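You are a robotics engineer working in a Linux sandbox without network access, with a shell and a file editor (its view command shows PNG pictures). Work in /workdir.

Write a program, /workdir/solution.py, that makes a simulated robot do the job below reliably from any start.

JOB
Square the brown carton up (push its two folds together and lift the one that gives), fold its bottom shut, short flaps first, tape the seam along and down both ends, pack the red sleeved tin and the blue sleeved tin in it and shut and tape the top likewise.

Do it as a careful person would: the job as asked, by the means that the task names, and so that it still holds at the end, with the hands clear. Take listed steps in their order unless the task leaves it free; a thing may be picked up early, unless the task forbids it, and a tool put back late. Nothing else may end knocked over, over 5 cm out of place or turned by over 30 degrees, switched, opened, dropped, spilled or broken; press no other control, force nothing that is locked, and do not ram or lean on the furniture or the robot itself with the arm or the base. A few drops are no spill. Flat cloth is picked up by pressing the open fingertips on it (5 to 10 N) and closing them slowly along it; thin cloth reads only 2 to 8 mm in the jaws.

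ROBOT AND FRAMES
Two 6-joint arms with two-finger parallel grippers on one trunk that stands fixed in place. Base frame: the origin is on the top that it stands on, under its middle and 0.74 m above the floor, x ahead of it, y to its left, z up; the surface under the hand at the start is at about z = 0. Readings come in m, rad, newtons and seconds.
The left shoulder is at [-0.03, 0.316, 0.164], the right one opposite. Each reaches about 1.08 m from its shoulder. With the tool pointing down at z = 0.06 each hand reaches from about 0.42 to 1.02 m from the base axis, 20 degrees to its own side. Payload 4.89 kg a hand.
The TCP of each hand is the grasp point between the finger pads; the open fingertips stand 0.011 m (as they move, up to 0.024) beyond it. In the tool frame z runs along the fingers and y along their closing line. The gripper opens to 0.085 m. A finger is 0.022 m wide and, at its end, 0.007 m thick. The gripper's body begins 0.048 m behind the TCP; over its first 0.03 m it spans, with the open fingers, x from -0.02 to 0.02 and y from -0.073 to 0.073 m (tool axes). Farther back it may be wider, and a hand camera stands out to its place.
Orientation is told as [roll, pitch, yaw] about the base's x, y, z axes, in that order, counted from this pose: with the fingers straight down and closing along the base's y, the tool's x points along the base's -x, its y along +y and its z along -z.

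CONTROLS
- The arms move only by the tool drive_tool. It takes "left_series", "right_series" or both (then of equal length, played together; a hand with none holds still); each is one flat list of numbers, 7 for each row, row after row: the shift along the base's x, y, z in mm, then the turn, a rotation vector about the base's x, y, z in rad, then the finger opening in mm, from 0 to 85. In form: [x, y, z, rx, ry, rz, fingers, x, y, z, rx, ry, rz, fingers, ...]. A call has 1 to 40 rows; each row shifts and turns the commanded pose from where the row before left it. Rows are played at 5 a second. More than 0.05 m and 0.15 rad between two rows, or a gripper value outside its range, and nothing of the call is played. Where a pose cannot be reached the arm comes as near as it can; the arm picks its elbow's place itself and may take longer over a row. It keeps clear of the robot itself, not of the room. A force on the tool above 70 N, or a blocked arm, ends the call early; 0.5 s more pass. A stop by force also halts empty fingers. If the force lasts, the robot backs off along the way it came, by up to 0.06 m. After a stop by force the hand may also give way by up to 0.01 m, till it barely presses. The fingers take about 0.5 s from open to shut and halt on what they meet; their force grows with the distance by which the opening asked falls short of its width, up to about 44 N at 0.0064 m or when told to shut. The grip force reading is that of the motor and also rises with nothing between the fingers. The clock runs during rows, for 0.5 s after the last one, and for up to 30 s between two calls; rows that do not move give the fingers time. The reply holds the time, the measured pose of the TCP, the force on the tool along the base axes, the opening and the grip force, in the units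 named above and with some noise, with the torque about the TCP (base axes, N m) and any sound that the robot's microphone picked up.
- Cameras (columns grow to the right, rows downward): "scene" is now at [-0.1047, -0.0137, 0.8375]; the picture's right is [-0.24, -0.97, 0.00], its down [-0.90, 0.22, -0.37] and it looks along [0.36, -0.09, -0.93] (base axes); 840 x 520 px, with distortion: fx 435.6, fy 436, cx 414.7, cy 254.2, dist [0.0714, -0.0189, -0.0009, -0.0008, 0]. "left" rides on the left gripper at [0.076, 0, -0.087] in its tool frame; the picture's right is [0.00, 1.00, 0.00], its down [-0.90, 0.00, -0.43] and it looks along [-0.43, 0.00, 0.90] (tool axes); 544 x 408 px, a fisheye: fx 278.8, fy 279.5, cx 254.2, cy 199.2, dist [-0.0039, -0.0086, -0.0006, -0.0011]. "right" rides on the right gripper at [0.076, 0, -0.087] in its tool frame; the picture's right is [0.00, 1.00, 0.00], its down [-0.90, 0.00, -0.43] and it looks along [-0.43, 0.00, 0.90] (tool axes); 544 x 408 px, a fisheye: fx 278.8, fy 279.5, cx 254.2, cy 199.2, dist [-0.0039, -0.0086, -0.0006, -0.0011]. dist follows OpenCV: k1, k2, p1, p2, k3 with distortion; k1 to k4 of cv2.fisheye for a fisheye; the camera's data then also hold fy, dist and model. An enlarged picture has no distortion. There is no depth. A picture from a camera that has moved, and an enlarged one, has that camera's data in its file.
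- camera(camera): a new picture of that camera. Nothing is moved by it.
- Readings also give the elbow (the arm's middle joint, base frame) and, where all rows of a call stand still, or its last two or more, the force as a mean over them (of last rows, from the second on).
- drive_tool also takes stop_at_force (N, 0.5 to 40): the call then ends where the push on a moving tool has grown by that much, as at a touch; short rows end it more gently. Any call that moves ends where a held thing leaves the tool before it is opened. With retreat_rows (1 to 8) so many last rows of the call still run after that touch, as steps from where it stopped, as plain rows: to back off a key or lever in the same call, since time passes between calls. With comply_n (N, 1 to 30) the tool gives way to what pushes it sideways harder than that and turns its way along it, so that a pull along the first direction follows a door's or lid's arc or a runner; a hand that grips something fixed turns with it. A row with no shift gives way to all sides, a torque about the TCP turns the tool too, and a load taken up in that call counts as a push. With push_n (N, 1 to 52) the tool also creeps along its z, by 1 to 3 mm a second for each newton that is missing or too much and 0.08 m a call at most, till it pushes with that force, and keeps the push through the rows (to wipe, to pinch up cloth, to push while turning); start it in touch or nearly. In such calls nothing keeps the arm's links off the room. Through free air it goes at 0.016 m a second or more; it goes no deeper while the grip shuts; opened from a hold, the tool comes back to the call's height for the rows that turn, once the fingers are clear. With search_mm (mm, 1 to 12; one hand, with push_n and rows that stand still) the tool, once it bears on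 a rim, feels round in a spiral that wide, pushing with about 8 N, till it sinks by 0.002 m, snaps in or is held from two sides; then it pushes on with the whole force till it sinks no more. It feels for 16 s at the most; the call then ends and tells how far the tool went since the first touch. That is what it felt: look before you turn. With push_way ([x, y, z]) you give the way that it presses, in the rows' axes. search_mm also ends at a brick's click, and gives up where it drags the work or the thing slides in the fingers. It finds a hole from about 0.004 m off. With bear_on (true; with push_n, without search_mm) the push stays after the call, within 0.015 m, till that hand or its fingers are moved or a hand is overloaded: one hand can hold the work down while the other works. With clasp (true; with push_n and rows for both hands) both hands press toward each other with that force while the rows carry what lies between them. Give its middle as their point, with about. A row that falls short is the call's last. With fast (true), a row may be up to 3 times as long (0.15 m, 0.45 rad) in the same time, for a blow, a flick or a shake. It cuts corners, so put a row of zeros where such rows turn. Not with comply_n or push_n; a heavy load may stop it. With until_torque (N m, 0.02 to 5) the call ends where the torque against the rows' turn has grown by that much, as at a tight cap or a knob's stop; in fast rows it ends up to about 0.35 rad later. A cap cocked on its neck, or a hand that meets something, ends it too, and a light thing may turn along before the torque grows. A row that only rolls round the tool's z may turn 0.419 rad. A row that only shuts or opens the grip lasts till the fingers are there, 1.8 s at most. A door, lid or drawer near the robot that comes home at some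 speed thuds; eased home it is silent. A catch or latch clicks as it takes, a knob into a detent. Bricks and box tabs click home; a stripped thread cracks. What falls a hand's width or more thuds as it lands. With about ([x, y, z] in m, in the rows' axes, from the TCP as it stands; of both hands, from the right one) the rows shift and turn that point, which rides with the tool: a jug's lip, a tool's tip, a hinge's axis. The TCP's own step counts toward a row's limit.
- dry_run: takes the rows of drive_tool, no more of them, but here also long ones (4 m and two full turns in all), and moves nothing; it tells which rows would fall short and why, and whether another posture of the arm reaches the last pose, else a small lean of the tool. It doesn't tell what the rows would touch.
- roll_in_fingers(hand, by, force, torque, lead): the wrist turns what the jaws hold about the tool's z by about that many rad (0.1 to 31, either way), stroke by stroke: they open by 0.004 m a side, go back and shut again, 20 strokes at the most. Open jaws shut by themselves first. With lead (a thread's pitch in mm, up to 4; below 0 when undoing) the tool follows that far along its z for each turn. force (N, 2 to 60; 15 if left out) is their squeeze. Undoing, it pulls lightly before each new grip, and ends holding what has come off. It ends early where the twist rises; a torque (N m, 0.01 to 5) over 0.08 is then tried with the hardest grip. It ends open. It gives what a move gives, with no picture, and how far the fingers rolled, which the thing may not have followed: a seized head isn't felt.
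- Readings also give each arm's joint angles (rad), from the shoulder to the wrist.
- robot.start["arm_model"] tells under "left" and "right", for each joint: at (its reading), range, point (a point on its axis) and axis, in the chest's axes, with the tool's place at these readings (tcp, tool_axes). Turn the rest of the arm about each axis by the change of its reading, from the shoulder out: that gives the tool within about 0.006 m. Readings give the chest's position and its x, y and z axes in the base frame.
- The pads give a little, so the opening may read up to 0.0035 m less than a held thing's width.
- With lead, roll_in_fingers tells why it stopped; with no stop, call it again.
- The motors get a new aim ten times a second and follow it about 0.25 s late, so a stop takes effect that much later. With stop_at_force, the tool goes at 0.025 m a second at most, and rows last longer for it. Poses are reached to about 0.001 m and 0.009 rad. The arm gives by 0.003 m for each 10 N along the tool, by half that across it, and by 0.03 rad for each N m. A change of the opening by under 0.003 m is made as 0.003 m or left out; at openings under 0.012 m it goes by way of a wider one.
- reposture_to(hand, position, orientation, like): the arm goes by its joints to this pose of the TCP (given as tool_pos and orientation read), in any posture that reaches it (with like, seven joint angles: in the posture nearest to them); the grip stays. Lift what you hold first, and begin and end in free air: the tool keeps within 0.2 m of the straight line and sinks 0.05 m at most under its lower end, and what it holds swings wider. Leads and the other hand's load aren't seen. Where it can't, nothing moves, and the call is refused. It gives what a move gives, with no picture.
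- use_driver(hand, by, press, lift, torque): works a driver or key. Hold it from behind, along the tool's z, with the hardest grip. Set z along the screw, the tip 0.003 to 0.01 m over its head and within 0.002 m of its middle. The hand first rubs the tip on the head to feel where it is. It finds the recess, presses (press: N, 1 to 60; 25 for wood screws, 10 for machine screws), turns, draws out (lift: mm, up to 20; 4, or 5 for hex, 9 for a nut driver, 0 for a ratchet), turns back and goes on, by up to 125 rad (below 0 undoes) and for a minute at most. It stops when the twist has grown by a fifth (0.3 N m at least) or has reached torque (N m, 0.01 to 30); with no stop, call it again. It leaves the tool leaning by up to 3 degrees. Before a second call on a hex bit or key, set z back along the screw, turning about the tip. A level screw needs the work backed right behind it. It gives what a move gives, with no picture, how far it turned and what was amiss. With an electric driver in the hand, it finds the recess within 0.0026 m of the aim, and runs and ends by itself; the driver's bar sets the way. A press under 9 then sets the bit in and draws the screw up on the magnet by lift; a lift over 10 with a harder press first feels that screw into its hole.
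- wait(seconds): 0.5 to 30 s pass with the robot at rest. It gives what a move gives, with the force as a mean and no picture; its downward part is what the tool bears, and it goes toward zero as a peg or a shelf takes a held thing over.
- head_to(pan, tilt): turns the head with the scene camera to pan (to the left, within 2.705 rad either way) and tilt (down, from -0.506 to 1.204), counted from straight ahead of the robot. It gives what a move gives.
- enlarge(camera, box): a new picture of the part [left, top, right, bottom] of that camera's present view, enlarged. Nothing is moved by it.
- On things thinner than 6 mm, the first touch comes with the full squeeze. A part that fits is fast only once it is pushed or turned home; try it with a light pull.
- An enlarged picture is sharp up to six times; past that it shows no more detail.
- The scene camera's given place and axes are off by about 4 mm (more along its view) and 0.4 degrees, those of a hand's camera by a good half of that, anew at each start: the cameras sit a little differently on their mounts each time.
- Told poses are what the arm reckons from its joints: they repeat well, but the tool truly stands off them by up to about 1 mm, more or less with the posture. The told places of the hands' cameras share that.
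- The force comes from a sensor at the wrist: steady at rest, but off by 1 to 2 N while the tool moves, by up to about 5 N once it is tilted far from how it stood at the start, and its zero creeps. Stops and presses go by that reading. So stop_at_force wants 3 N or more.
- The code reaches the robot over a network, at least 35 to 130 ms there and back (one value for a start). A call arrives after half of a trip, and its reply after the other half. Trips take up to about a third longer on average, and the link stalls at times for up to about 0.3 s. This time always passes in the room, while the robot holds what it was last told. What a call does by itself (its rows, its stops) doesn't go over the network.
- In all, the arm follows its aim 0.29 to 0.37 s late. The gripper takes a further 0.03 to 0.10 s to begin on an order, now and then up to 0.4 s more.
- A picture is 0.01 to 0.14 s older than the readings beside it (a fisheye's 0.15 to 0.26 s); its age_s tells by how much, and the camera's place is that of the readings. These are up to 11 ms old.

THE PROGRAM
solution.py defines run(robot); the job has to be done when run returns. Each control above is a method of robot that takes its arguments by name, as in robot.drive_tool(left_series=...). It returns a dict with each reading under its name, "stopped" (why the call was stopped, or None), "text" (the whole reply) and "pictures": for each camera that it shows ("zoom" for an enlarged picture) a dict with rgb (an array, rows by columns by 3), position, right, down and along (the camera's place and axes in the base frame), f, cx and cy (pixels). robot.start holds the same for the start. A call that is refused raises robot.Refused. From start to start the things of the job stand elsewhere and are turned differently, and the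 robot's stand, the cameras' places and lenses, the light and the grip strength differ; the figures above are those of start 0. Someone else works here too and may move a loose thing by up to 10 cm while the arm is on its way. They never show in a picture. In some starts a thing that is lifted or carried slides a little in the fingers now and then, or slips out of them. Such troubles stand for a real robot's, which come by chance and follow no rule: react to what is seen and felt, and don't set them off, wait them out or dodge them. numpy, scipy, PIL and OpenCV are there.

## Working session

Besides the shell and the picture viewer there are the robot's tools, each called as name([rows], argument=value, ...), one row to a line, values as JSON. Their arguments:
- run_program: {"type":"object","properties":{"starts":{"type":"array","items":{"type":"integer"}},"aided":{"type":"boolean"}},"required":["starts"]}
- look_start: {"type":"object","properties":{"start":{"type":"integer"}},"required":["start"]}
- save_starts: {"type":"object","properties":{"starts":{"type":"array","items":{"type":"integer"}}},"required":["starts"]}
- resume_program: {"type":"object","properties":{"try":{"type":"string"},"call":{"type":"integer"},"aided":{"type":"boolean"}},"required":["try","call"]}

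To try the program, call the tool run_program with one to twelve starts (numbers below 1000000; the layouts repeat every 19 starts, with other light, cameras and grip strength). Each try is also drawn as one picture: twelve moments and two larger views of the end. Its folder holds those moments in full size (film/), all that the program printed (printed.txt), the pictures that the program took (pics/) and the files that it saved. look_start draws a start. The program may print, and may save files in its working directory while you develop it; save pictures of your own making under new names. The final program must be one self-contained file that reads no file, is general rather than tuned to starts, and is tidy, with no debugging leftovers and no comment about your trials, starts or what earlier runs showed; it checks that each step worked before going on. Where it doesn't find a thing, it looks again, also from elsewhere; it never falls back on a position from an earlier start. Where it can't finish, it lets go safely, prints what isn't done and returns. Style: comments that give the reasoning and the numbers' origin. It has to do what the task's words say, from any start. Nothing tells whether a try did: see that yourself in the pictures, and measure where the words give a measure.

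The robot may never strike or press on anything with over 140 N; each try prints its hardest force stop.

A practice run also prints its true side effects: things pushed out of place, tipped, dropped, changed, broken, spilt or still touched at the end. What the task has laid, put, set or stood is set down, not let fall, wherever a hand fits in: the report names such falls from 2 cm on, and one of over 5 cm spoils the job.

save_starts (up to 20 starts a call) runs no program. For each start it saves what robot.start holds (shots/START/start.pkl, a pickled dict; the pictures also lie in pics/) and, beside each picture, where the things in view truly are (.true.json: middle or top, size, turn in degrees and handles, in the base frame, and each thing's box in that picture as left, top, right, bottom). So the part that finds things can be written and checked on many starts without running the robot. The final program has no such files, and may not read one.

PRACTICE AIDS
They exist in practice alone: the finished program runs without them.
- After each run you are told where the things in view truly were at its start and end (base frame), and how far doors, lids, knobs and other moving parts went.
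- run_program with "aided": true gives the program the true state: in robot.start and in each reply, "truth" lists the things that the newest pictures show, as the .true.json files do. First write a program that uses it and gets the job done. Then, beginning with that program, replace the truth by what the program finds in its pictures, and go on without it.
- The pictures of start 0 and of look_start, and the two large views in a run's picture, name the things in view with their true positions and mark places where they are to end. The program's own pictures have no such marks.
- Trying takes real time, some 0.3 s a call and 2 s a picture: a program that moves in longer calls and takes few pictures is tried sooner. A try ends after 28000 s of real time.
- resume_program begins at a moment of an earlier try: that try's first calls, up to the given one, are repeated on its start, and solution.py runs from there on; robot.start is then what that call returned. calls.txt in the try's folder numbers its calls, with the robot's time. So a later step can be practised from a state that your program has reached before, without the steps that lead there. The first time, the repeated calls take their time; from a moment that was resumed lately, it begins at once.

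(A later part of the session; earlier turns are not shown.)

```bash
cd /workdir; cat dev/build.py; ls dev; cat dev/see.py; ls runs | grep -E "_start(2|21|40|59|78|97|116|135|154|173|192|211|230|249|268|287|306|325)$"
```

```text
# build.py final | dev [RUN STEP] [last=N] [extra.py] : solution.py from src (dev: with logging; RUN STEP: resume state)
import sys,pickle,glob,base64,zlib,os
R=lambda f: open('/workdir/'+f).read()
src=''.join(R('src/'+f) for f in sorted(os.listdir('/workdir/src')) if f.endswith('.py'))
if sys.argv[1]=='dev':
    src+=R('dev/spy.py'); a=sys.argv[2:]
    for x in a:
        if x.startswith('last='): src+='LAST=%s\n'%x[5:]
        if x.endswith('.py'): src+=open(x).read()
    upto=[int(x[5:]) for x in a if x.startswith('call=')]
    a=[x for x in a if '=' not in x and not x.endswith('.py')]
    if a:
        run=sorted(glob.glob('/workdir/runs/%s*'%a[0]))[-1]; b=open(run+'/state%02d.pkl'%int(a[1]),'rb').read()
        src+='STATE=%r\n'%base64.b64encode(zlib.compress(b)).decode()
        class U(pickle.Unpickler):
            def find_class(s,m,n): return type(n,(),{}) if not m.startswith(('numpy','builtins')) else super().find_class(m,n)
        import io; n=U(io.BytesIO(b)).load()[1]; rep={}
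        if upto:
            g=open(run+'/replies.pkl','rb')
            while True:
                try: k,name,r=pickle.load(g)
                except EOFError: break
                if n<k<=upto[0]: rep[k]=(name,r)
        src+='REPLIES=%r\n'%base64.b64encode(zlib.compress(pickle.dumps(rep))).decode()
        print('resume',os.path.basename(run),'call',(upto or [n])[0])
open('/workdir/solution.py','w').write(src); compile(src,'solution.py','exec')
build.py
draw.py
ends.py
kall.sh
kin.py
kmock.py
l.sh
lay.py
maps.py
mk.sh
mock.py
mont.py
packed.py
pics.py
replay.py
see.py
spy.py
stub.py
surv
surv.py
t.sh
tops.py
wall.py
xlib.py
# helpers for perception tests
import sys,glob,json,time,re,pickle
sys.path.insert(0,'/workdir/dev')
import numpy as np, cv2, xlib, lay
src=''.join(open('/workdir/src/'+f).read() for f in('a_geo.py','b_arm.py','c_things.py','d_see.py','e_job.py'))
S=type(sys)('S'); open('/tmp/SRC.py','w').write(src); exec(compile(src,'/tmp/SRC.py','exec'),S.__dict__)
np.set_printoptions(precision=3,suppress=True,linewidth=200)
def truth(r):
    T={}
    for l in open(r+'/truth.jsonl'):
        for t in json.loads(l)['truth']: T[t['name']]=t
    return T
def hiding(ql=None,qr=None):
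    b=[S.Arm(h).body(np.array(q) if q is not None else S.FOLDED_BACK,0.085,S.NO_LOAD)[0] for h,q in(('left',ql),('right',qr))]
    return S.robot_balls(b)
def overlay(pic,rgb,outline,frame,col=(0,255,0)):
    for look,(pts,out) in outline.groups:
        for u in pic.project(S.apply(frame,pts.reshape(-1,3))): cv2.circle(rgb,(int(round(u[0]*4)),int(round(u[1]*4))),3,col,-1,cv2.LINE_AA,2)
def shots(r):
    """(log entry, picture data) for each picture of a dev run"""
    L=[json.loads(l) for l in open(r+'/truth.jsonl')]; F=[f for f in sorted(glob.glob(r+'/pics/*.png')) if '/000_' not in f]
    F=F[-len(L):]; return [(l,xlib.loadpic(f),f) for l,f in zip(L,F)]
class FakeCell:
    def __init__(s,l,D):
        s.arms=s.left,s.right=S.Arm('left'),S.Arm('right')
        for a,q,w in zip(s.arms,l['q'],l['w']): a.joints=np.array(q); a.width=w; a.tool=a.shape(a.joints)[0]
        s.robot=s; s.D=D
    def camera(s,camera): return {'pictures':{camera:s.D}}
    def wait(s,t): pass
    def other(s,a): return s.right if a is s.left else s.left
def picture_of(l,D):
    c=FakeCell(l,D); e=S.Eyes(c); e.mount=np.array(l['corr'])
    return e.scene_picture(D) if l['cam'] in('scene','zoom') else e.hand_picture(getattr(c,l['cam']))
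def mm(f): p=S.table_place(f); return '(%.0f %.0f %.1f)'%(p[0]*1000,p[1]*1000,p[2])
def true_place(l,name):
    n,d={'carton':('brown carton',0),'gun':('red tape gun',0),'red tin':('red sleeved tin',90),'blue tin':('blue sleeved tin',90)}[name]
    return next((S.on_table(*t['centre'][:2],t['yaw']+d) for t in l['truth'] or () if t['name']==n),None)
def sheet(ims,cols,W,path='/workdir/v/a.png'):
    ims=[cv2.resize(i,(W,int(W*i.shape[0]/i.shape[1])),interpolation=cv2.INTER_AREA) for i in ims]; H=max(i.shape[0] for i in ims)
    ims=[cv2.copyMakeBorder(i,0,H-i.shape[0],0,0,0) for i in ims]; ims+=[ims[0]*0]*(-len(ims)%cols)
    cv2.imwrite(path,np.vstack([np.hstack(ims[i:i+cols]) for i in range(0,len(ims),cols)])[...,::-1])
def box_of(v): return S.Box(np.array(v[0]),tuple(v[1]),tuple(v[2]),v[3])
def masked(p,D):
    rgb=D['rgb'].copy(); m=p.image[...,3]<0.5; rgb[m]=(rgb[m]*0.6+np.array([0,0,90])).astype('u1'); return rgb
def logged(r):
    """(log entry, picture data) from replies.pkl"""
    r=(glob.glob('/workdir/runs/%s'%r) or sorted(glob.glob('/workdir/runs/%s*'%r)))[-1]; L={}
    for l in open(r+'/truth.jsonl'): l=json.loads(l); L[l['call']]=l
    g=open(r+'/replies.pkl','rb')
    while True:
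        try: k,name,rep=pickle.load(g)
        except EOFError: return
        if k in L and rep.get('pictures'): yield L[k],list(rep['pictures'].values())[0]
def job_at(r,step,call=None):
    """a Job in the state logged before a step; with call, the arms as after that call"""
    import io
    r=(glob.glob('/workdir/runs/%s'%r) or sorted(glob.glob('/workdir/runs/%s*'%r)))[-1]
    class U(pickle.Unpickler):
        def find_class(s,m,n): return getattr(S,n) if not m.startswith(('numpy','builtins')) else super().find_class(m,n)
    k,n,(d,blocks,clutter,mount,pan,last,ov,arms)=U(open(r+'/state%02d.pkl'%step,'rb')).load()
    if call:
        g=open(r+'/replies.pkl','rb')
        while True:
            k,name,rep=pickle.load(g)
            if k>call: break
            if 'left_tool_pos' in rep: last=rep
    rob=type('R',(),{'start':last,'Refused':KeyError})(); j=S.Job(rob); j.__dict__.update(d); j.cell.blocks,j.cell.clutter=blocks,clutter
    if isinstance(pan,tuple): j.plan.give_work_to(getattr(j,pan[2]))
    j.box=j.box and box_of(j.box); j.shapes=[box_of(b) for b in j.shapes]; j.rolling_site=j.rolling_site and box_of(j.rolling_site)
    return j
NAMES='base shoulder upper elbow fore w1 w2 w3 links fingers camera block'.split()
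def why(cell,arm,tool,opening=0.085,load=S.NO_LOAD,other=None):
    q=arm.solve(tool)[0]; balls,own=arm.body(q,opening,load); part=[NAMES[k] for k in S.BALL_PART]+['load']*len(load); o={'own':round(own*1000)}
    for n in ['clutter',*cell.blocks]:
        r=np.hypot(S.map_value(cell.clutter,balls[:,:3]),np.maximum(balls[:,2]-S.CLUTTER_HEIGHT,0))-balls[:,3] if n=='clutter' else np.min([S.block_distance(balls[:,:3],*b) for b in cell.blocks[n]] or [1+0*balls[:,3]],0)-balls[:,3]
        r[:S.BALL_COUNTS[0]]=1
        if r.min()<0.03: o[n]=(part[r.argmin()],round(r.min()*1000))
    ob=cell.other(arm).balls() if other is None else other
    D=S.norm(balls[:,None,:3]-ob[None,:,:3])-balls[:,None,3]-ob[None,:,3]; i,k=np.unravel_index(D.argmin(),D.shape); o['arms']=(part[i],NAMES[S.BALL_PART[k]] if k<len(S.BALL_PART) else 'load',round(D.min()*1000),round(float(S.room_between(balls[None],ob)[0])*1000))
    return o
035_start21
074_start116
077_start2
079_start2
080_start2
081_start2
082_start2
082_start21
083_start21
083_start40
084_start40
085_start40
086_start40
087_start40
088_start249
088_start268
089_start287
090_start306
091_start325
```

```bash
cd /workdir; cat dev/wall.py; ls runs | awk -F_ '{print $1}' | uniq -c | tail -32 | tr '\n' ';'; echo; for r in runs/0[6-9]*; do [ -f $r/truth.jsonl ] && echo -n "$(basename $r):$(wc -l < $r/truth.jsonl) "; done; echo; sed -n 400,472p src/d_see.py; cat dev/xlib.py | head -30
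```

```text
import sys; sys.path.insert(0,'/workdir/dev')
from see import *
ims=[]
for r in sys.argv[1:]:
  for l,D,f in shots(glob.glob('/workdir/runs/%s*'%r)[0])[-1:]:
    pic=picture_of(l,D); t=[t for t in l['truth'] if t['name']=='brown carton inside'][0]
    G=S.on_table(*t['top'][:2],45+S.wrapped(t['yaw']-45,180))
    ys,zs=np.meshgrid(np.arange(-0.09,0.09,0.0005),np.arange(0.2,0.0,-0.0005))
    P=S.apply(G,np.stack([0*ys+0.104,ys,zs],-1).reshape(-1,3)); u=pic.project(P).reshape(*ys.shape,2)
    im=cv2.remap(D['rgb'],u,None,cv2.INTER_LINEAR); im=np.clip(im*2.0,0,255).astype('u1')
    for z in np.arange(0.179,0,-0.02): cv2.line(im,(0,int((0.2-z)/0.0005)),(30,int((0.2-z)/0.0005)),(0,255,0))
    ims.append(im)
sheet(ims,len(ims),300)
      1 040;      1 041;      1 042;      1 043;      1 044;      1 045;      1 046;      1 047;      1 048;      1 049;      1 070;      6 071;      1 072;     12 073;     12 074;     12 075;     12 076;      1 077;     12 078;      1 079;      1 080;      1 081;      2 082;      2 083;      1 084;      1 085;      1 086;      1 087;     10 088;     12 089;     12 090;     12 091;
070_start41:90 071_start39:87 071_start44:76 071_start45:69 071_start46:36 071_start47:66 071_start61:36 072_start44:19 073_start100:91 073_start105:66 073_start106:81 073_start107:67 073_start108:88 073_start109:98 073_start110:70 073_start111:74 073_start112:69 073_start113:76 073_start95:110 073_start98:75 074_start115:75 074_start116:1 074_start118:72 074_start119:100 074_start120:3 074_start121:76 074_start122:73 074_start123:69 074_start132:95 074_start133:84 074_start138:131 074_start146:79 075_start118:77 075_start119:130 075_start120:78 075_start134:72 075_start138:77 075_start139:67 075_start140:78 075_start141:74 075_start147:73 075_start151:95 075_start152:85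 075_start158:91 076_start153:67 076_start155:65 076_start156:80 076_start157:71 076_start163:68 076_start165:87 076_start166:84 076_start170:71 076_start171:81 076_start176:93 076_start177:90 076_start196:94 078_start190:78 078_start194:11 078_start195:131 078_start199:67 078_start200:73 078_start201:68 078_start203:80 078_start204:77 078_start208:71 078_start214:73 078_start215:79 078_start234:77 080_start2:2 081_start2:3 082_start2:87 082_start21:1 083_start21:112 083_start40:68 084_start40:53 085_start40:29 086_start40:56 087_start40:55 088_start247:44 088_start249:100 088_start251:68 088_start252:82 088_start253:76 088_start254:91 088_start260:84 088_start261:84 088_start265:68 088_start268:88 089_start285:80 089_start286:64 089_start287:70 089_start288:74 089_start293:71 089_start294:68 089_start295:70 089_start296:68 089_start297:65 089_start300:80 089_start301:69 089_start302:65 
    """Each map cell's distance from anything but bare table and the loose things."""
    strange, seen = np.any([strange_cells(picture, places, leaflets) for picture in pictures], 0)
    strange = patches(cv2.morphologyEx(strange.astype(np.uint8), cv2.MORPH_OPEN, np.ones((2, 2))), 12)   # smaller specks are knots in the wood
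    # Wooden parts look like table, so gaps are closed. What then stands alone and is under 10 square cm is a shadow's corner.
    strange = patches(cv2.morphologyEx(strange.astype(np.uint8), cv2.MORPH_CLOSE, np.ones((7, 7))), 40)
    nearest = distance_transform_edt(~seen, return_distances=False, return_indices=True)
    return distance_transform_edt(~strange[tuple(nearest)]) * MAP_STEP   # what is hidden is taken to be like its surroundings


POST_BALLS = np.array([[*a + (b - a) * share, radius] for a, b, radius in zip(POST_FROM, POST_TO, POST_RADII)
                       for share in sweep(0, 0.6, 0.03)])   # its top is out of the scene camera's view
# The caps' outlines from the head, with the arms folded back, measured at a height of 0.22 m.
CAPS, CAP_RADII = np.array([[0.0574, 0.4147, 0.22], [0.0574, -0.4167, 0.22]]), np.array([0.059, 0.0535, 0])
# A loose thing's outline scores about 0.55 on it, and below 0.42 elsewhere. FAINT will do where it is expected.
FAINT, FOUND, SURE, PLAIN = UNSEEN + 0.04, 0.42, 0.46, 0.52
BOX_FOUND, BOX_PLAIN = 0.5, 0.62    # the box's scores about 0.7, and mostly under 0.6 where only some edges are met
HEAD_TURNS = (-0.15, 1.2), (-0.7, 1.06), (0.4, 1.2)   # pan and tilt: to the table between the arms, to its right and to its left


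class Eyes:
    """Takes pictures and finds the things in them."""

    def __init__(self, cell):
        self.cell, self.robot = cell, cell.robot
        self.mount = np.eye(4)   # the scene camera's true pose in its told one
        self.turns = HEAD_TURNS  # the first shows where the work is done
        self.turned = self.overview = None
        self.doubted = {}        # the place at which a thing was missed at the last check

    def clear_view(self, view=0):
        self.cell.fold_back(*self.cell.arms)
        if self.turned != self.turns[view]:
            self.turned = pan, tilt = self.turns[view]
            self.robot.head_to(pan=pan, tilt=tilt)

    def scene_picture(self, data):
        return Picture(data, np.vstack([POST_BALLS, *[arm.balls() + [0, 0, 0, 0.012] for arm in self.cell.arms]]), self.mount)

    def glance(self):
        """A picture past the arms, wherever they are."""
        return self.scene_picture(self.robot.camera(camera="scene")["pictures"]["scene"])

    def look(self, view=0):
        self.clear_view(view)
        picture = self.glance()
        if view == 0:
            self.overview = picture
        return picture

    def calibrate(self):
        """Correct the scene camera by the blue caps on the arms' bases; untold, it is off by 1 cm on the table."""
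        self.clear_view()
        picture = Picture(self.robot.camera(camera="scene")["pictures"]["scene"], NO_LOAD)
        points, outward = circle(0 * Z, 1, 16)
        outline = Outline((any_step, (points * CAP_RADII, outward)))
        caps = [outline.refine(picture, pose(cap), 0.004, (0.024, 0)) for cap in CAPS]
        if min(score for _, score in caps) > FOUND:
            true, shown = ((np.array(points) - picture.position) @ picture.rotation for points in (CAPS, [cap[:3, 3] for cap, _ in caps]))
            # The least turn and shift, weighed by their told spreads, that bring both caps within half a millimetre.
            error = least_squares(lambda error: [*np.cross(unit(Rotation.from_rotvec(error[:3]).apply(shown)), true - error[3:]).ravel() / 0.0005,
                                                 *error / [0.007, 0.007, 0.007, 0.004, 0.004, 0.008]], np.zeros(6)).x
            self.mount = pose(error[3:], Rotation.from_rotvec(error[:3]).as_matrix())

    def close_up(self, middle, radius):
        """An enlarged part of the scene camera's view."""
        self.clear_view()
        whole = self.overview
        centre, half = whole.project(middle), radius * whole.focal[0] / norm(middle - whole.position)
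        size = whole.image.shape[1::-1]
        box = np.clip([centre - half, centre + half], 0, size).ravel()
        return self.scene_picture(self.robot.enlarge(camera="scene", box=[int(edge) for edge in box])["pictures"]["zoom"])

    def hand_picture(self, arm):
import numpy as np, cv2, time
from scipy.spatial.transform import Rotation as Rot
np.set_printoptions(precision=4,suppress=True,linewidth=200)
R0=np.diag([-1.,1.,-1.]); Z=np.array([0,0,1.]); X=np.array([1.,0,0]); Y=np.array([0,1.,0])
rad=np.radians
def unit(v): v=np.asarray(v,float); return v/np.linalg.norm(v)
def rot(axis,a): return Rot.from_rotvec(unit(axis)*a).as_matrix()
def T(p,R=np.eye(3)):
    M=np.eye(4); M[:3,:3]=R; M[:3,3]=p; return M
def inv(M): return T(-M[:3,:3].T@M[:3,3],M[:3,:3].T)
def ap(M,p): return np.asarray(p,float)@M[:3,:3].T+M[:3,3]
def frame(z,x):
    z=unit(z); x=unit(np.asarray(x,float)-z*(np.asarray(x,float)@z)); return np.column_stack([x,np.cross(z,x),z])
def down(yaw): return rot(Z,yaw)@R0
def lerp(A,B,s):
    w=Rot.from_matrix(B[:3,:3]@A[:3,:3].T).as_rotvec()
    return T(A[:3,3]+(B[:3,3]-A[:3,3])*s,Rot.from_rotvec(w*s).as_matrix()@A[:3,:3])
def gap(A,B): return np.linalg.norm(A[:3,3]-B[:3,3]),Rot.from_matrix(B[:3,:3]@A[:3,:3].T).magnitude()
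class Bot:
    def __init__(s,robot):
        s.robot=robot; s.r=robot.start; s.truth={}; s.load={}; s.boxes={}
        if 'left_tool_pos' not in s.r: s.r=robot.wait(seconds=0.5)
        s.note(s.r)
        s.cmd={h:s.pose(h) for h in('left','right')}
        s.grip={h:min(85,s.r[h+'_grip_width']*1000) for h in s.cmd}
        for h in s.cmd:
            if s.r[h+'_grip_force']>10 or s.grip[h]<2: s.grip[h]=0
    def note(s,r):
        if 'left_tool_pos' in r: s.r=r
        for t in r.get('truth',[]): s.truth[t['name']]=t
```

```bash
cd /workdir; cat dev/spy.py | head -70; tail -3 runs/089_start287/truth.jsonl | cut -c1-700; grep -n "^class Box" -A75 src/c_things.py; grep -n "^LEG\|^OUTER\|TAPE\|^START_TILT\|END_TILT" src/*.py | head; nproc
```

```text
# ---- dev: logging
import time as _time, json as _json, traceback as _tb, pickle as _pickle
np.set_printoptions(precision=4,suppress=True,linewidth=200)
_LOG=open('log.txt','a',buffering=1)
def log(*a): print(*a,file=_LOG)
def _mm(f): p=table_place(f); return '(%.0f %.0f %.1f)'%(p[0]*1000,p[1]*1000,p[2])
REPLAY={}
class Spy:
    def __init__(s,robot): s.robot=robot; s.start=robot.start; s.Refused=robot.Refused; s.n=globals().get('CALL0',0); s.truth={}; s.cell=None; s.t=0; s.new={}; s.last={k:v for k,v in robot.start.items() if k!='pictures'}
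    def __getattr__(s,name):
        def f(**kw):
            debug=kw.pop('debug',False)
            if s.n+1 in REPLAY:
                was,r=REPLAY[s.n+1]; assert was==name,(s.n+1,was,name)
            else: r=getattr(s.robot,name)(**kw)
            s.n+=1; s.t=r.get('time',s.t)
            keep={k:v for k,v in r.items() if k!='pictures' or (name in('camera','enlarge') and not debug and globals().get('KEEP',True))}
            with open('replies.pkl','ab') as g: _pickle.dump((s.n,name,keep),g)
            if 'left_tool_pos' in r: s.last={k:v for k,v in r.items() if k!='pictures'}
            if name in('camera','enlarge'): s.new={}
            for t in r.get('truth') or (): s.truth[t['name']]=t; s.new[t['name']]=t
            fr=[x for x in _tb.extract_stack() if x.name not in('_run_code','_run_module_as_main','run_path','_run_module_code','f','drive','play','run','<lambda>','w','<module>','accomplish','attempt','_press')][-2:]
            o='%d %s t=%.0f'%(s.n,'/'.join('%s:%d'%(x.name,x.lineno) for x in fr),s.t)
            if name in('camera','enlarge'):
                with open('truth.jsonl','a') as g: g.write(_json.dumps({'call':s.n,'cam':kw['camera'] if name=='camera' else 'zoom','truth':r.get('truth'),'q':[a.joints.tolist() for a in s.cell.arms],'w':[float(a.width) for a in s.cell.arms],'corr':s.job.eyes.mount.tolist(),'box':None if s.job.box is None else _bx(s.job.box),'shapes':[_bx(b) for b in s.job.shapes],'by':[x.name for x in _tb.extract_stack()][-6:-1],'held':{k:(v[0],v[1].tolist()) for k,v in s.job.held.items()},'places':{n:p.tolist() for n,p in s.job.places.items()},'step':s.step})+'\n')
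                log(o,name,kw['camera'])
            elif name in('drive_tool','wait'):
                for h in [k[:-7] for k in kw if k.endswith('series')] or ['left','right']:
                    o+=' |%s p%s F%s M%s w%.1f'%(h[0],np.round(np.array(r[h+'_tool_pos'])*1000).astype(int).tolist(),r[h+'_wrist_force'],r[h+'_wrist_torque'],r[h+'_grip_width']*1000)
                if r.get('heard'): o+=' H:'+str(r['heard'])[:60]
                if r['stopped']: o+=' STOP '+str(r['stopped'])[:90]
                if 'out of reach' in r['text']: o+=' REACH '+[l for l in r['text'].split('\n') if 'out of reach' in l][0][-110:]
                log(o.replace(', ',','))
            return r
        return f
def _true(spy,name):
    n,d={'carton':('brown carton',0),'gun':('red tape gun',0),'red tin':('red sleeved tin',90),'blue tin':('blue sleeved tin',90)}[name]
    t=spy.new.get(n); return '-' if t is None else _mm(on_table(*t['centre'][:2],t['yaw']+d))
def _wrap(cls,name,show):
    g=getattr(cls,name)
    def w(*a,**k):
        r=g(*a,**k); show(r,*a); return r
    setattr(cls,name,w)
_find=find
def find(picture,name,near=None):
    r=_find(picture,name,near); log('  find',name,'-' if r[0] is None else _mm(r[0]),'%.2f'%r[1],'true',_true(SPY,name)); return r
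def _bx(b): return [b.frame.tolist(),[int(x) for x in b.shut],[float(x) for x in b.folded],float(b.angle)]
def _ub(v): return Box(np.array(v[0]),tuple(v[1]),tuple(v[2]),v[3])
_wrap(Eyes,'flat_carton',lambda r,s,p: log('  carton',_mm(r),'true',_true(SPY,'carton')))
_fa=find_again
def find_again(picture,name,places):
    r=_fa(picture,name,places)
    if r[1]<0.5 or not is_near(r[0],places[name],0.005,3): log('  again',name,_mm(r[0]),'%.2f'%r[1],'was',_mm(places[name]),'true',_true(SPY,name))
    return r
def _showbox(b):
    T=SPY.new; f=b.frame; t=T.get('brown carton'); i=T.get('brown carton inside'); tr=None; ax=0 if abs(f[2,0])<0.5 else 1
    if i is not None and abs(f[2,2])>0.9: tr=np.array(i['top'][:2]),i['yaw']
    elif t is not None: tr=(np.array(t['centre'])-turn(Z,wrapped(t['yaw']-heading(f[:3,ax]),90))@f[:3,:3]@[0,0.077,0])[:2],t['yaw']
    return '(%.0f %.0f %.1f) up%d %s a%.0f'%(f[0,3]*1000,f[1,3]*1000,heading(f[:3,ax]),b.upper_end,[round(x) for x in b.folded],b.angle)+('' if tr is None else ' err(%.0f %.0f %.1f)'%(*(f[:2,3]-tr[0])*1000,wrapped(heading(f[:3,ax])-tr[1],90)))
def _flaps(): return ' '.join('%s=%.0f'%(''.join(w[0] for w in k.split()[2:4]),t['now']) for k,t in sorted(SPY.new.items()) if 'now' in t and 'carton' in k)
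_fb=find_box
def find_box(picture,shapes,*c):
    r=_fb(picture,shapes,*c); log('  find_box',_showbox(r[0]),'%.2f'%r[1]); return r
_wrap(Eyes,'box',lambda r,*a: log('  BOX',_showbox(r[0]),_flaps()))
_wrap(Eyes,'tins_in',lambda r,*a: log('  TINS IN',r,[(k[:4],t['centre'],t['yaw']) for k,t in SPY.new.items() if 'sleeved' in k]))
_wrap(Eyes,'grip_on_gun',lambda r,s,a,g: log('  GUN IN HAND roller off',(apply(g@inverse(r),ROLLER)-ROLLER)*1000,'pitch %.1f'%np.degrees(twist(r,g)[1])))
_st=shows_tape
def shows_tape(p,b,*e):
{"call": 332, "cam": "scene", "truth": [{"name": "brown carton", "centre": [0.406, -0.342, 0.104], "size": [0.2, 0.101, 0.004], "yaw": -85.0, "tilt": 90, "foot_top_z": [0.004, 0.204]}, {"name": "red sleeved tin", "centre": [0.146, -0.92, 0.021], "size": [0.057, 0.117, 0.042], "yaw": -45.0, "tilt": 0, "foot_top_z": [0.0, 0.042]}, {"name": "brown carton inside", "top": [0.457, -0.415, 0.103], "size": [0.188, 0.138], "yaw": -85.0}, {"name": "blue sleeved tin", "centre": [0.111, -0.17, 0.021], "size": [0.057, 0.117, 0.042], "yaw": 0.0, "tilt": 0, "foot_top_z": [0.0, 0.042]}, {"name": "brown carton right top flap", "centre": [0.328, -0.427, 0.205], "handles": [[0.298, -0.429, 0.205]], "moves": "t
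{"call": 333, "cam": "zoom", "truth": [{"name": "brown carton", "centre": [0.406, -0.342, 0.104], "size": [0.2, 0.101, 0.004], "yaw": -85.0, "tilt": 90, "foot_top_z": [0.004, 0.204]}, {"name": "red sleeved tin", "centre": [0.146, -0.92, 0.021], "size": [0.057, 0.117, 0.042], "yaw": -45.0, "tilt": 0, "foot_top_z": [0.0, 0.042]}, {"name": "brown carton inside", "top": [0.457, -0.415, 0.103], "size": [0.188, 0.138], "yaw": -85.0}, {"name": "blue sleeved tin", "centre": [0.111, -0.17, 0.021], "size": [0.057, 0.117, 0.042], "yaw": 0.0, "tilt": 0, "foot_top_z": [0.0, 0.042]}, {"name": "brown carton right top flap", "centre": [0.328, -0.427, 0.205], "handles": [[0.298, -0.429, 0.205]], "moves": "tu
{"call": 334, "cam": "scene", "truth": [{"name": "brown carton", "centre": [0.406, -0.342, 0.104], "size": [0.2, 0.101, 0.004], "yaw": -85.0, "tilt": 90, "foot_top_z": [0.004, 0.204]}, {"name": "red sleeved tin", "centre": [0.146, -0.92, 0.021], "size": [0.057, 0.117, 0.042], "yaw": -45.0, "tilt": 0, "foot_top_z": [0.0, 0.042]}, {"name": "brown carton inside", "top": [0.457, -0.415, 0.103], "size": [0.188, 0.138], "yaw": -85.0}, {"name": "blue sleeved tin", "centre": [0.111, -0.17, 0.021], "size": [0.057, 0.117, 0.042], "yaw": 0.0, "tilt": 0, "foot_top_z": [0.0, 0.042]}, {"name": "brown carton right top flap", "centre": [0.328, -0.427, 0.205], "handles": [[0.298, -0.429, 0.205]], "moves": "t
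63:class Box:
64-    """The opened carton. Its frame is at the middle of its walls, x along the seams, z to its top."""
65-
66-    def __init__(self, frame, shut=(), folded=(0, 0, 0, 0), angle=90):
67-        self.shut = shut       # the ends that are taped: -1 the bottom, 1 the top
68-        self.folded = folded   # how far each upper flap is folded in
69-        self.angle = angle     # between its walls
70-        self.low, self.high = (end * (OUTER + Z * (0 if end in shut else FLAP - CARD)) for end in (-1, 1))
71-        self.frame = raised(frame, -self.lowest(frame))
72-        self.upper_end = round(frame[2, 2])   # 0 while it lies on a wall
73-        self.flat_ends = shut + (self.upper_end,) * (min(folded[2:]) > 80)   # only tape keeps long flaps that far down
74-
75-    def but(self, **changes):
76-        return Box(**{"frame": self.frame, "shut": self.shut, "folded": self.folded, "angle": self.angle, **changes})
77-
78-    def lowest(self, frame):
79-        return apply(frame, list(product(*zip(self.low, self.high))))[:, 2].min()
80-
81-    def points(self):
82-        """A grid through the box with its flaps, as balls without size in its own frame."""
83-        return np.array([[*point, 0] for point in product(*[sweep(low, high, 0.04) for low, high in zip(self.low, self.high)])])
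84-
85-    def ground(self):
86-        """The frame on the table under it with x along the seam, pointing away from the robot or to its left."""
87-        x, y, yaw = table_place(self.frame)
88-        return on_table(x, y, 45 + wrapped(yaw - 45, 180))
89-
90-    def top(self):
91-        """Height of the upper long flaps' outside once they are shut."""
92-        return self.frame[2, 3] + OUTER[2]
93-
94-    def long_flap(self, side):
95-        """For the upper long flap on one side of the ground frame: its crease's pose, y outward, and its angle."""
96-        crease = self.ground() @ on_table(0, 0, 90 - 90 * side) @ pose([0, INNER[1], self.top() - CARD])
97-        return crease, self.folded[2 if crease[:3, 1] @ self.frame[:3, 1] > 0 else 3]
98-
99-    def solid(self):
100-        return [(self.frame @ pose((self.low + self.high) / 2), (self.high - self.low) / 2)]
101-
102-    def walls(self):
103-        """Blocks for the box standing open at the top, with all its upper flaps up."""
104-        height = (self.top() - CARD + FLAP) / 2
105-        return [(self.ground() @ pose(side * axis * (OUTER - CARD / 2) + Z * height),
106-                 OUTER * (X + Y - axis) + axis * CARD / 2 + Z * height) for axis in (X, Y) for side in (1, -1)]
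107-
108-    def body(self, *extras):
109-        """Blocks for the standing box up to its shut upper flaps, and more given in its ground frame."""
110-        parts = [(Z * self.top() / 2, OUTER * (X + Y) + Z * self.top() / 2), *extras]
111-        return [(self.ground() @ pose(middle), np.array(half)) for middle, half in parts]
112-
113-    def roofed(self):
114-        """Blocks for the standing box with its upper long flaps sprung back half way."""
115-        slope = pose(0 * Z, turn(X, 52)) @ pose([0, CARD / 2, FLAP / 2])
116-        return self.body() + [(self.long_flap(side)[0] @ slope, np.array([INNER[0], CARD, FLAP / 2])) for side in (1, -1)]
117-
118-    def blocks(self):
119-        return self.roofed() if min(self.folded[2:]) > 40 else self.solid()
120-
121-    def plates(self):
122-        """The walls, flaps and taped ends, each as a corner and the two sides from there; and the edges that show."""
123-        half = INNER + CARD / 2
124-        slant = 2 * half[1] * (X * cos(self.angle) - Y * sin(self.angle))
125-        wall = -slant / 2 if self.upper_end else half * Y   # while it lies, its frame goes with the wall at +y
126-        behind, ahead = wall - half * X, wall + half * X
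127-        feet = (ahead + slant, ahead), (behind, behind + slant), (ahead, behind), (behind + slant, ahead + slant)
128-        plates = [(a - half * Z, b - a, 2 * half * Z) for a, b in feet]
129-        edges = [(a - half * Z, a + half * Z) for a, _ in feet]
130-        for end in (1, -1):
131-            if end in self.flat_ends:
132-                plates.append((behind + end * half * Z, ahead - behind, slant))
133-                edges += [(a + end * half * Z, b + end * half * Z) for a, b in feet]
134-                continue
135-            for (a, b), side, angle in zip(feet, FLAP_SIDES, self.folded if end == self.upper_end else (0, 0, 0, 0)):
136-                hinge = end * Z * (INNER[2] - CARD * abs(side[0]))   # the short flaps' creases lie lower
137-                a, b, flap = a + hinge, b + hinge, FLAP * (end * Z * cos(angle) - side * sin(angle))
138-                plates.append((a, b - a, flap))
src/c_things.py:6:OUTER = INNER + CARD
src/e_job.py:25:LEG = 0.05        # how far the tape goes down each end wall, as the leaflet draws it
src/e_job.py:26:START_TILT, END_TILT, CUT_TILT = 5, 50, 36
src/e_job.py:528:            (-wall, over, START_TILT), (-0.07, over, START_TILT + 5), (0.06, over, 40), (wall, over, END_TILT),
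src/e_job.py:529:            (wall, top - LEG, END_TILT), (wall, top - LEG, CUT_TILT), (wall + 0.03, top - LEG, CUT_TILT))]
src/e_job.py:1108:        cell.drive({worker: [offset @ tool(0.098, over, END_TILT, -7 * Z), tool(wall - 0.007, over - 0.003, END_TILT),
src/e_job.py:1109:                           tool(wall + 0.002, over - 0.009, END_TILT), tool(wall + 0.007, top - 0.012, END_TILT)]}, 0.004, settle=True)
src/e_job.py:1111:        offset = stroke(-X, (wall, top - 0.012, END_TILT, 3), *[(wall, top - depth, END_TILT, 5.7) for depth in (0.012, 0.03, LEG)])
2
```

```bash
cd /workdir; cat > /tmp/tapeset.py <<'E'
import sys; sys.path.insert(0,'/workdir/dev')
from see import *
import os
out=[]
for r in sorted(glob.glob('/workdir/runs/07[3-9]*')+glob.glob('/workdir/runs/08*')):
    if not os.path.exists(r+'/truth.jsonl'): continue
    L=[json.loads(l) for l in open(r+'/truth.jsonl')]; F=[f for f in sorted(glob.glob(r+'/pics/*.png')) if '/000_' not in f]
    if len(F)<len(L): continue
    F=F[-len(L):]
    for i,(l,f) in enumerate(zip(L,F)):
        if l['cam'] not in f: break
        if l['cam']=='zoom' and l['box'] and any(min(s[2][2:])>80 for s in l['shapes']):
            n=L[i+1] if i+1<len(L) else None
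            b=n['box'] if n and n['box'] else None
            out.append((os.path.basename(r),'zoom',l,f,b))
        elif 'tape_goes_down' in l['by'] or (l['cam'] in('left','right') and 'look_at_box' in l['by']): out.append((os.path.basename(r),'hand',l,f,l['box']))
pickle.dump(out,open('/tmp/tapeset.pkl','wb'))
from collections import Counter
print(Counter((o[0][:3],o[1]) for o in out), sum(o[4] is None for o in out))
E
OMP_NUM_THREADS=1 python /tmp/tapeset.py; sed -n 1,12p src/c_things.py
```

```text
Counter({('078', 'hand'): 31, ('089', 'hand'): 25, ('088', 'hand'): 24, ('089', 'zoom'): 24, ('073', 'zoom'): 23, ('073', 'hand'): 23, ('076', 'zoom'): 22, ('076', 'hand'): 22, ('075', 'zoom'): 21, ('078', 'zoom'): 20, ('075', 'hand'): 19, ('088', 'zoom'): 18, ('074', 'zoom'): 17, ('074', 'hand'): 17, ('087', 'zoom'): 4, ('084', 'zoom'): 2, ('085', 'zoom'): 2}) 0
# ----------------------------------------------------------------------------------------- things

# The carton: 0.2 x 0.15 x 0.1 m inside, of 4 mm card, its flaps hinged at the card's inner face.
CARD, FLAP = 0.004, 0.075
INNER = np.array([0.1, 0.075, 0.05])   # half sizes
OUTER = INNER + CARD
# Lying flat, its frame is at the middle of the wide wall that lies on the table, x towards the fold
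# that gives and y towards its top. The other fold stays on the table.
FIXED_FOLD, GIVING_FOLD, FLAT_HALF_WIDTH = -0.1, 0.25, INNER[2] + FLAP
FLAT_MIDDLE = (FIXED_FOLD + GIVING_FOLD) / 2
UPPER_WALL = np.array([INNER[0] - 0.005, FLAT_HALF_WIDTH + 0.01, 2 * CARD])   # half sizes, short of the hands; a mere touch bends its flaps
```

```bash
cd /workdir; cat > /tmp/tapeprof.py <<'E'
import sys; sys.path.insert(0,'/workdir/dev')
from see import *
out=pickle.load(open('/tmp/tapeset.pkl','rb')); R=[]
ys=np.arange(-0.075,0.0751,0.001)
for run,kind,l,f,b in out:
    box=box_of(b)
    if not box.upper_end or min(box.folded[2:])<80: continue
    D=xlib.loadpic(f); pic=picture_of(l,D); G=box.ground(); top=box.top()
    loc=S.apply(S.inverse(G),pic.position)
    faces=[0] if kind=='zoom' else []
    for end in(-1,1):
        sight=loc-[end*S.OUTER[0],0,top]
        if end*sight[0]>=S.sin(10)*S.norm(sight): faces.append(end)
    for end in faces:
        if end: a,y=np.meshgrid(np.arange(-0.01,0.0701,0.001),ys,indexing='ij'); P=np.stack([0*a+end*S.OUTER[0],y,top-a],-1)
        else: a,y=np.meshgrid(np.arange(-0.115,0.1151,0.001),ys,indexing='ij'); P=np.stack([a,y,0*a+top],-1)
        c,s=pic.sample(S.apply(G,P),0.002); u=pic.project(S.apply(G,P).reshape(-1,3)).reshape(*a.shape,2)
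        R.append(dict(run=run,kind=kind,call=l['call'],end=end,c=c,s=s,rgb=cv2.remap(D['rgb'],u,None,cv2.INTER_LINEAR),old=S.shows_tape(pic,box,end),f=f,l=l,b=b))
pickle.dump(R,open('/tmp/tapeprof.pkl','wb'))
from collections import Counter
print(Counter((r['kind'],r['end'],bool(r['old'])) for r in R))
def tile(r):
    im=r['rgb'].astype('f4'); im=np.clip(im*170/np.percentile(im,90),0,255); m=r['s']<0.95; im[m]=im[m]*0.6+[0,0,90]; im=np.ascontiguousarray(im.astype('u1'))
    cv2.putText(im,'%s/%s %d%s'%(r['run'][1:3],r['run'][9:],r['call'],'' if r['old'] else ' X'),(1,9),0,0.33,(255,255,255),1); return im
sheet([tile(r) for r in R if r['kind']=='hand'],12,151,'/workdir/v/a.png')
sheet([tile(r) for r in R if r['kind']=='zoom' and r['end']],12,151,'/workdir/v/b.png')
sheet([tile(r) for r in R if not r['end']],22,84,'/workdir/v/c.png')
E
OMP_NUM_THREADS=1 python /tmp/tapeprof.py
```

```text
Counter({('zoom', 0, True): 147, ('hand', 1, True): 142, ('zoom', -1, True): 119, ('hand', -1, True): 7, ('zoom', 0, False): 5, ('hand', 1, False): 1})
```

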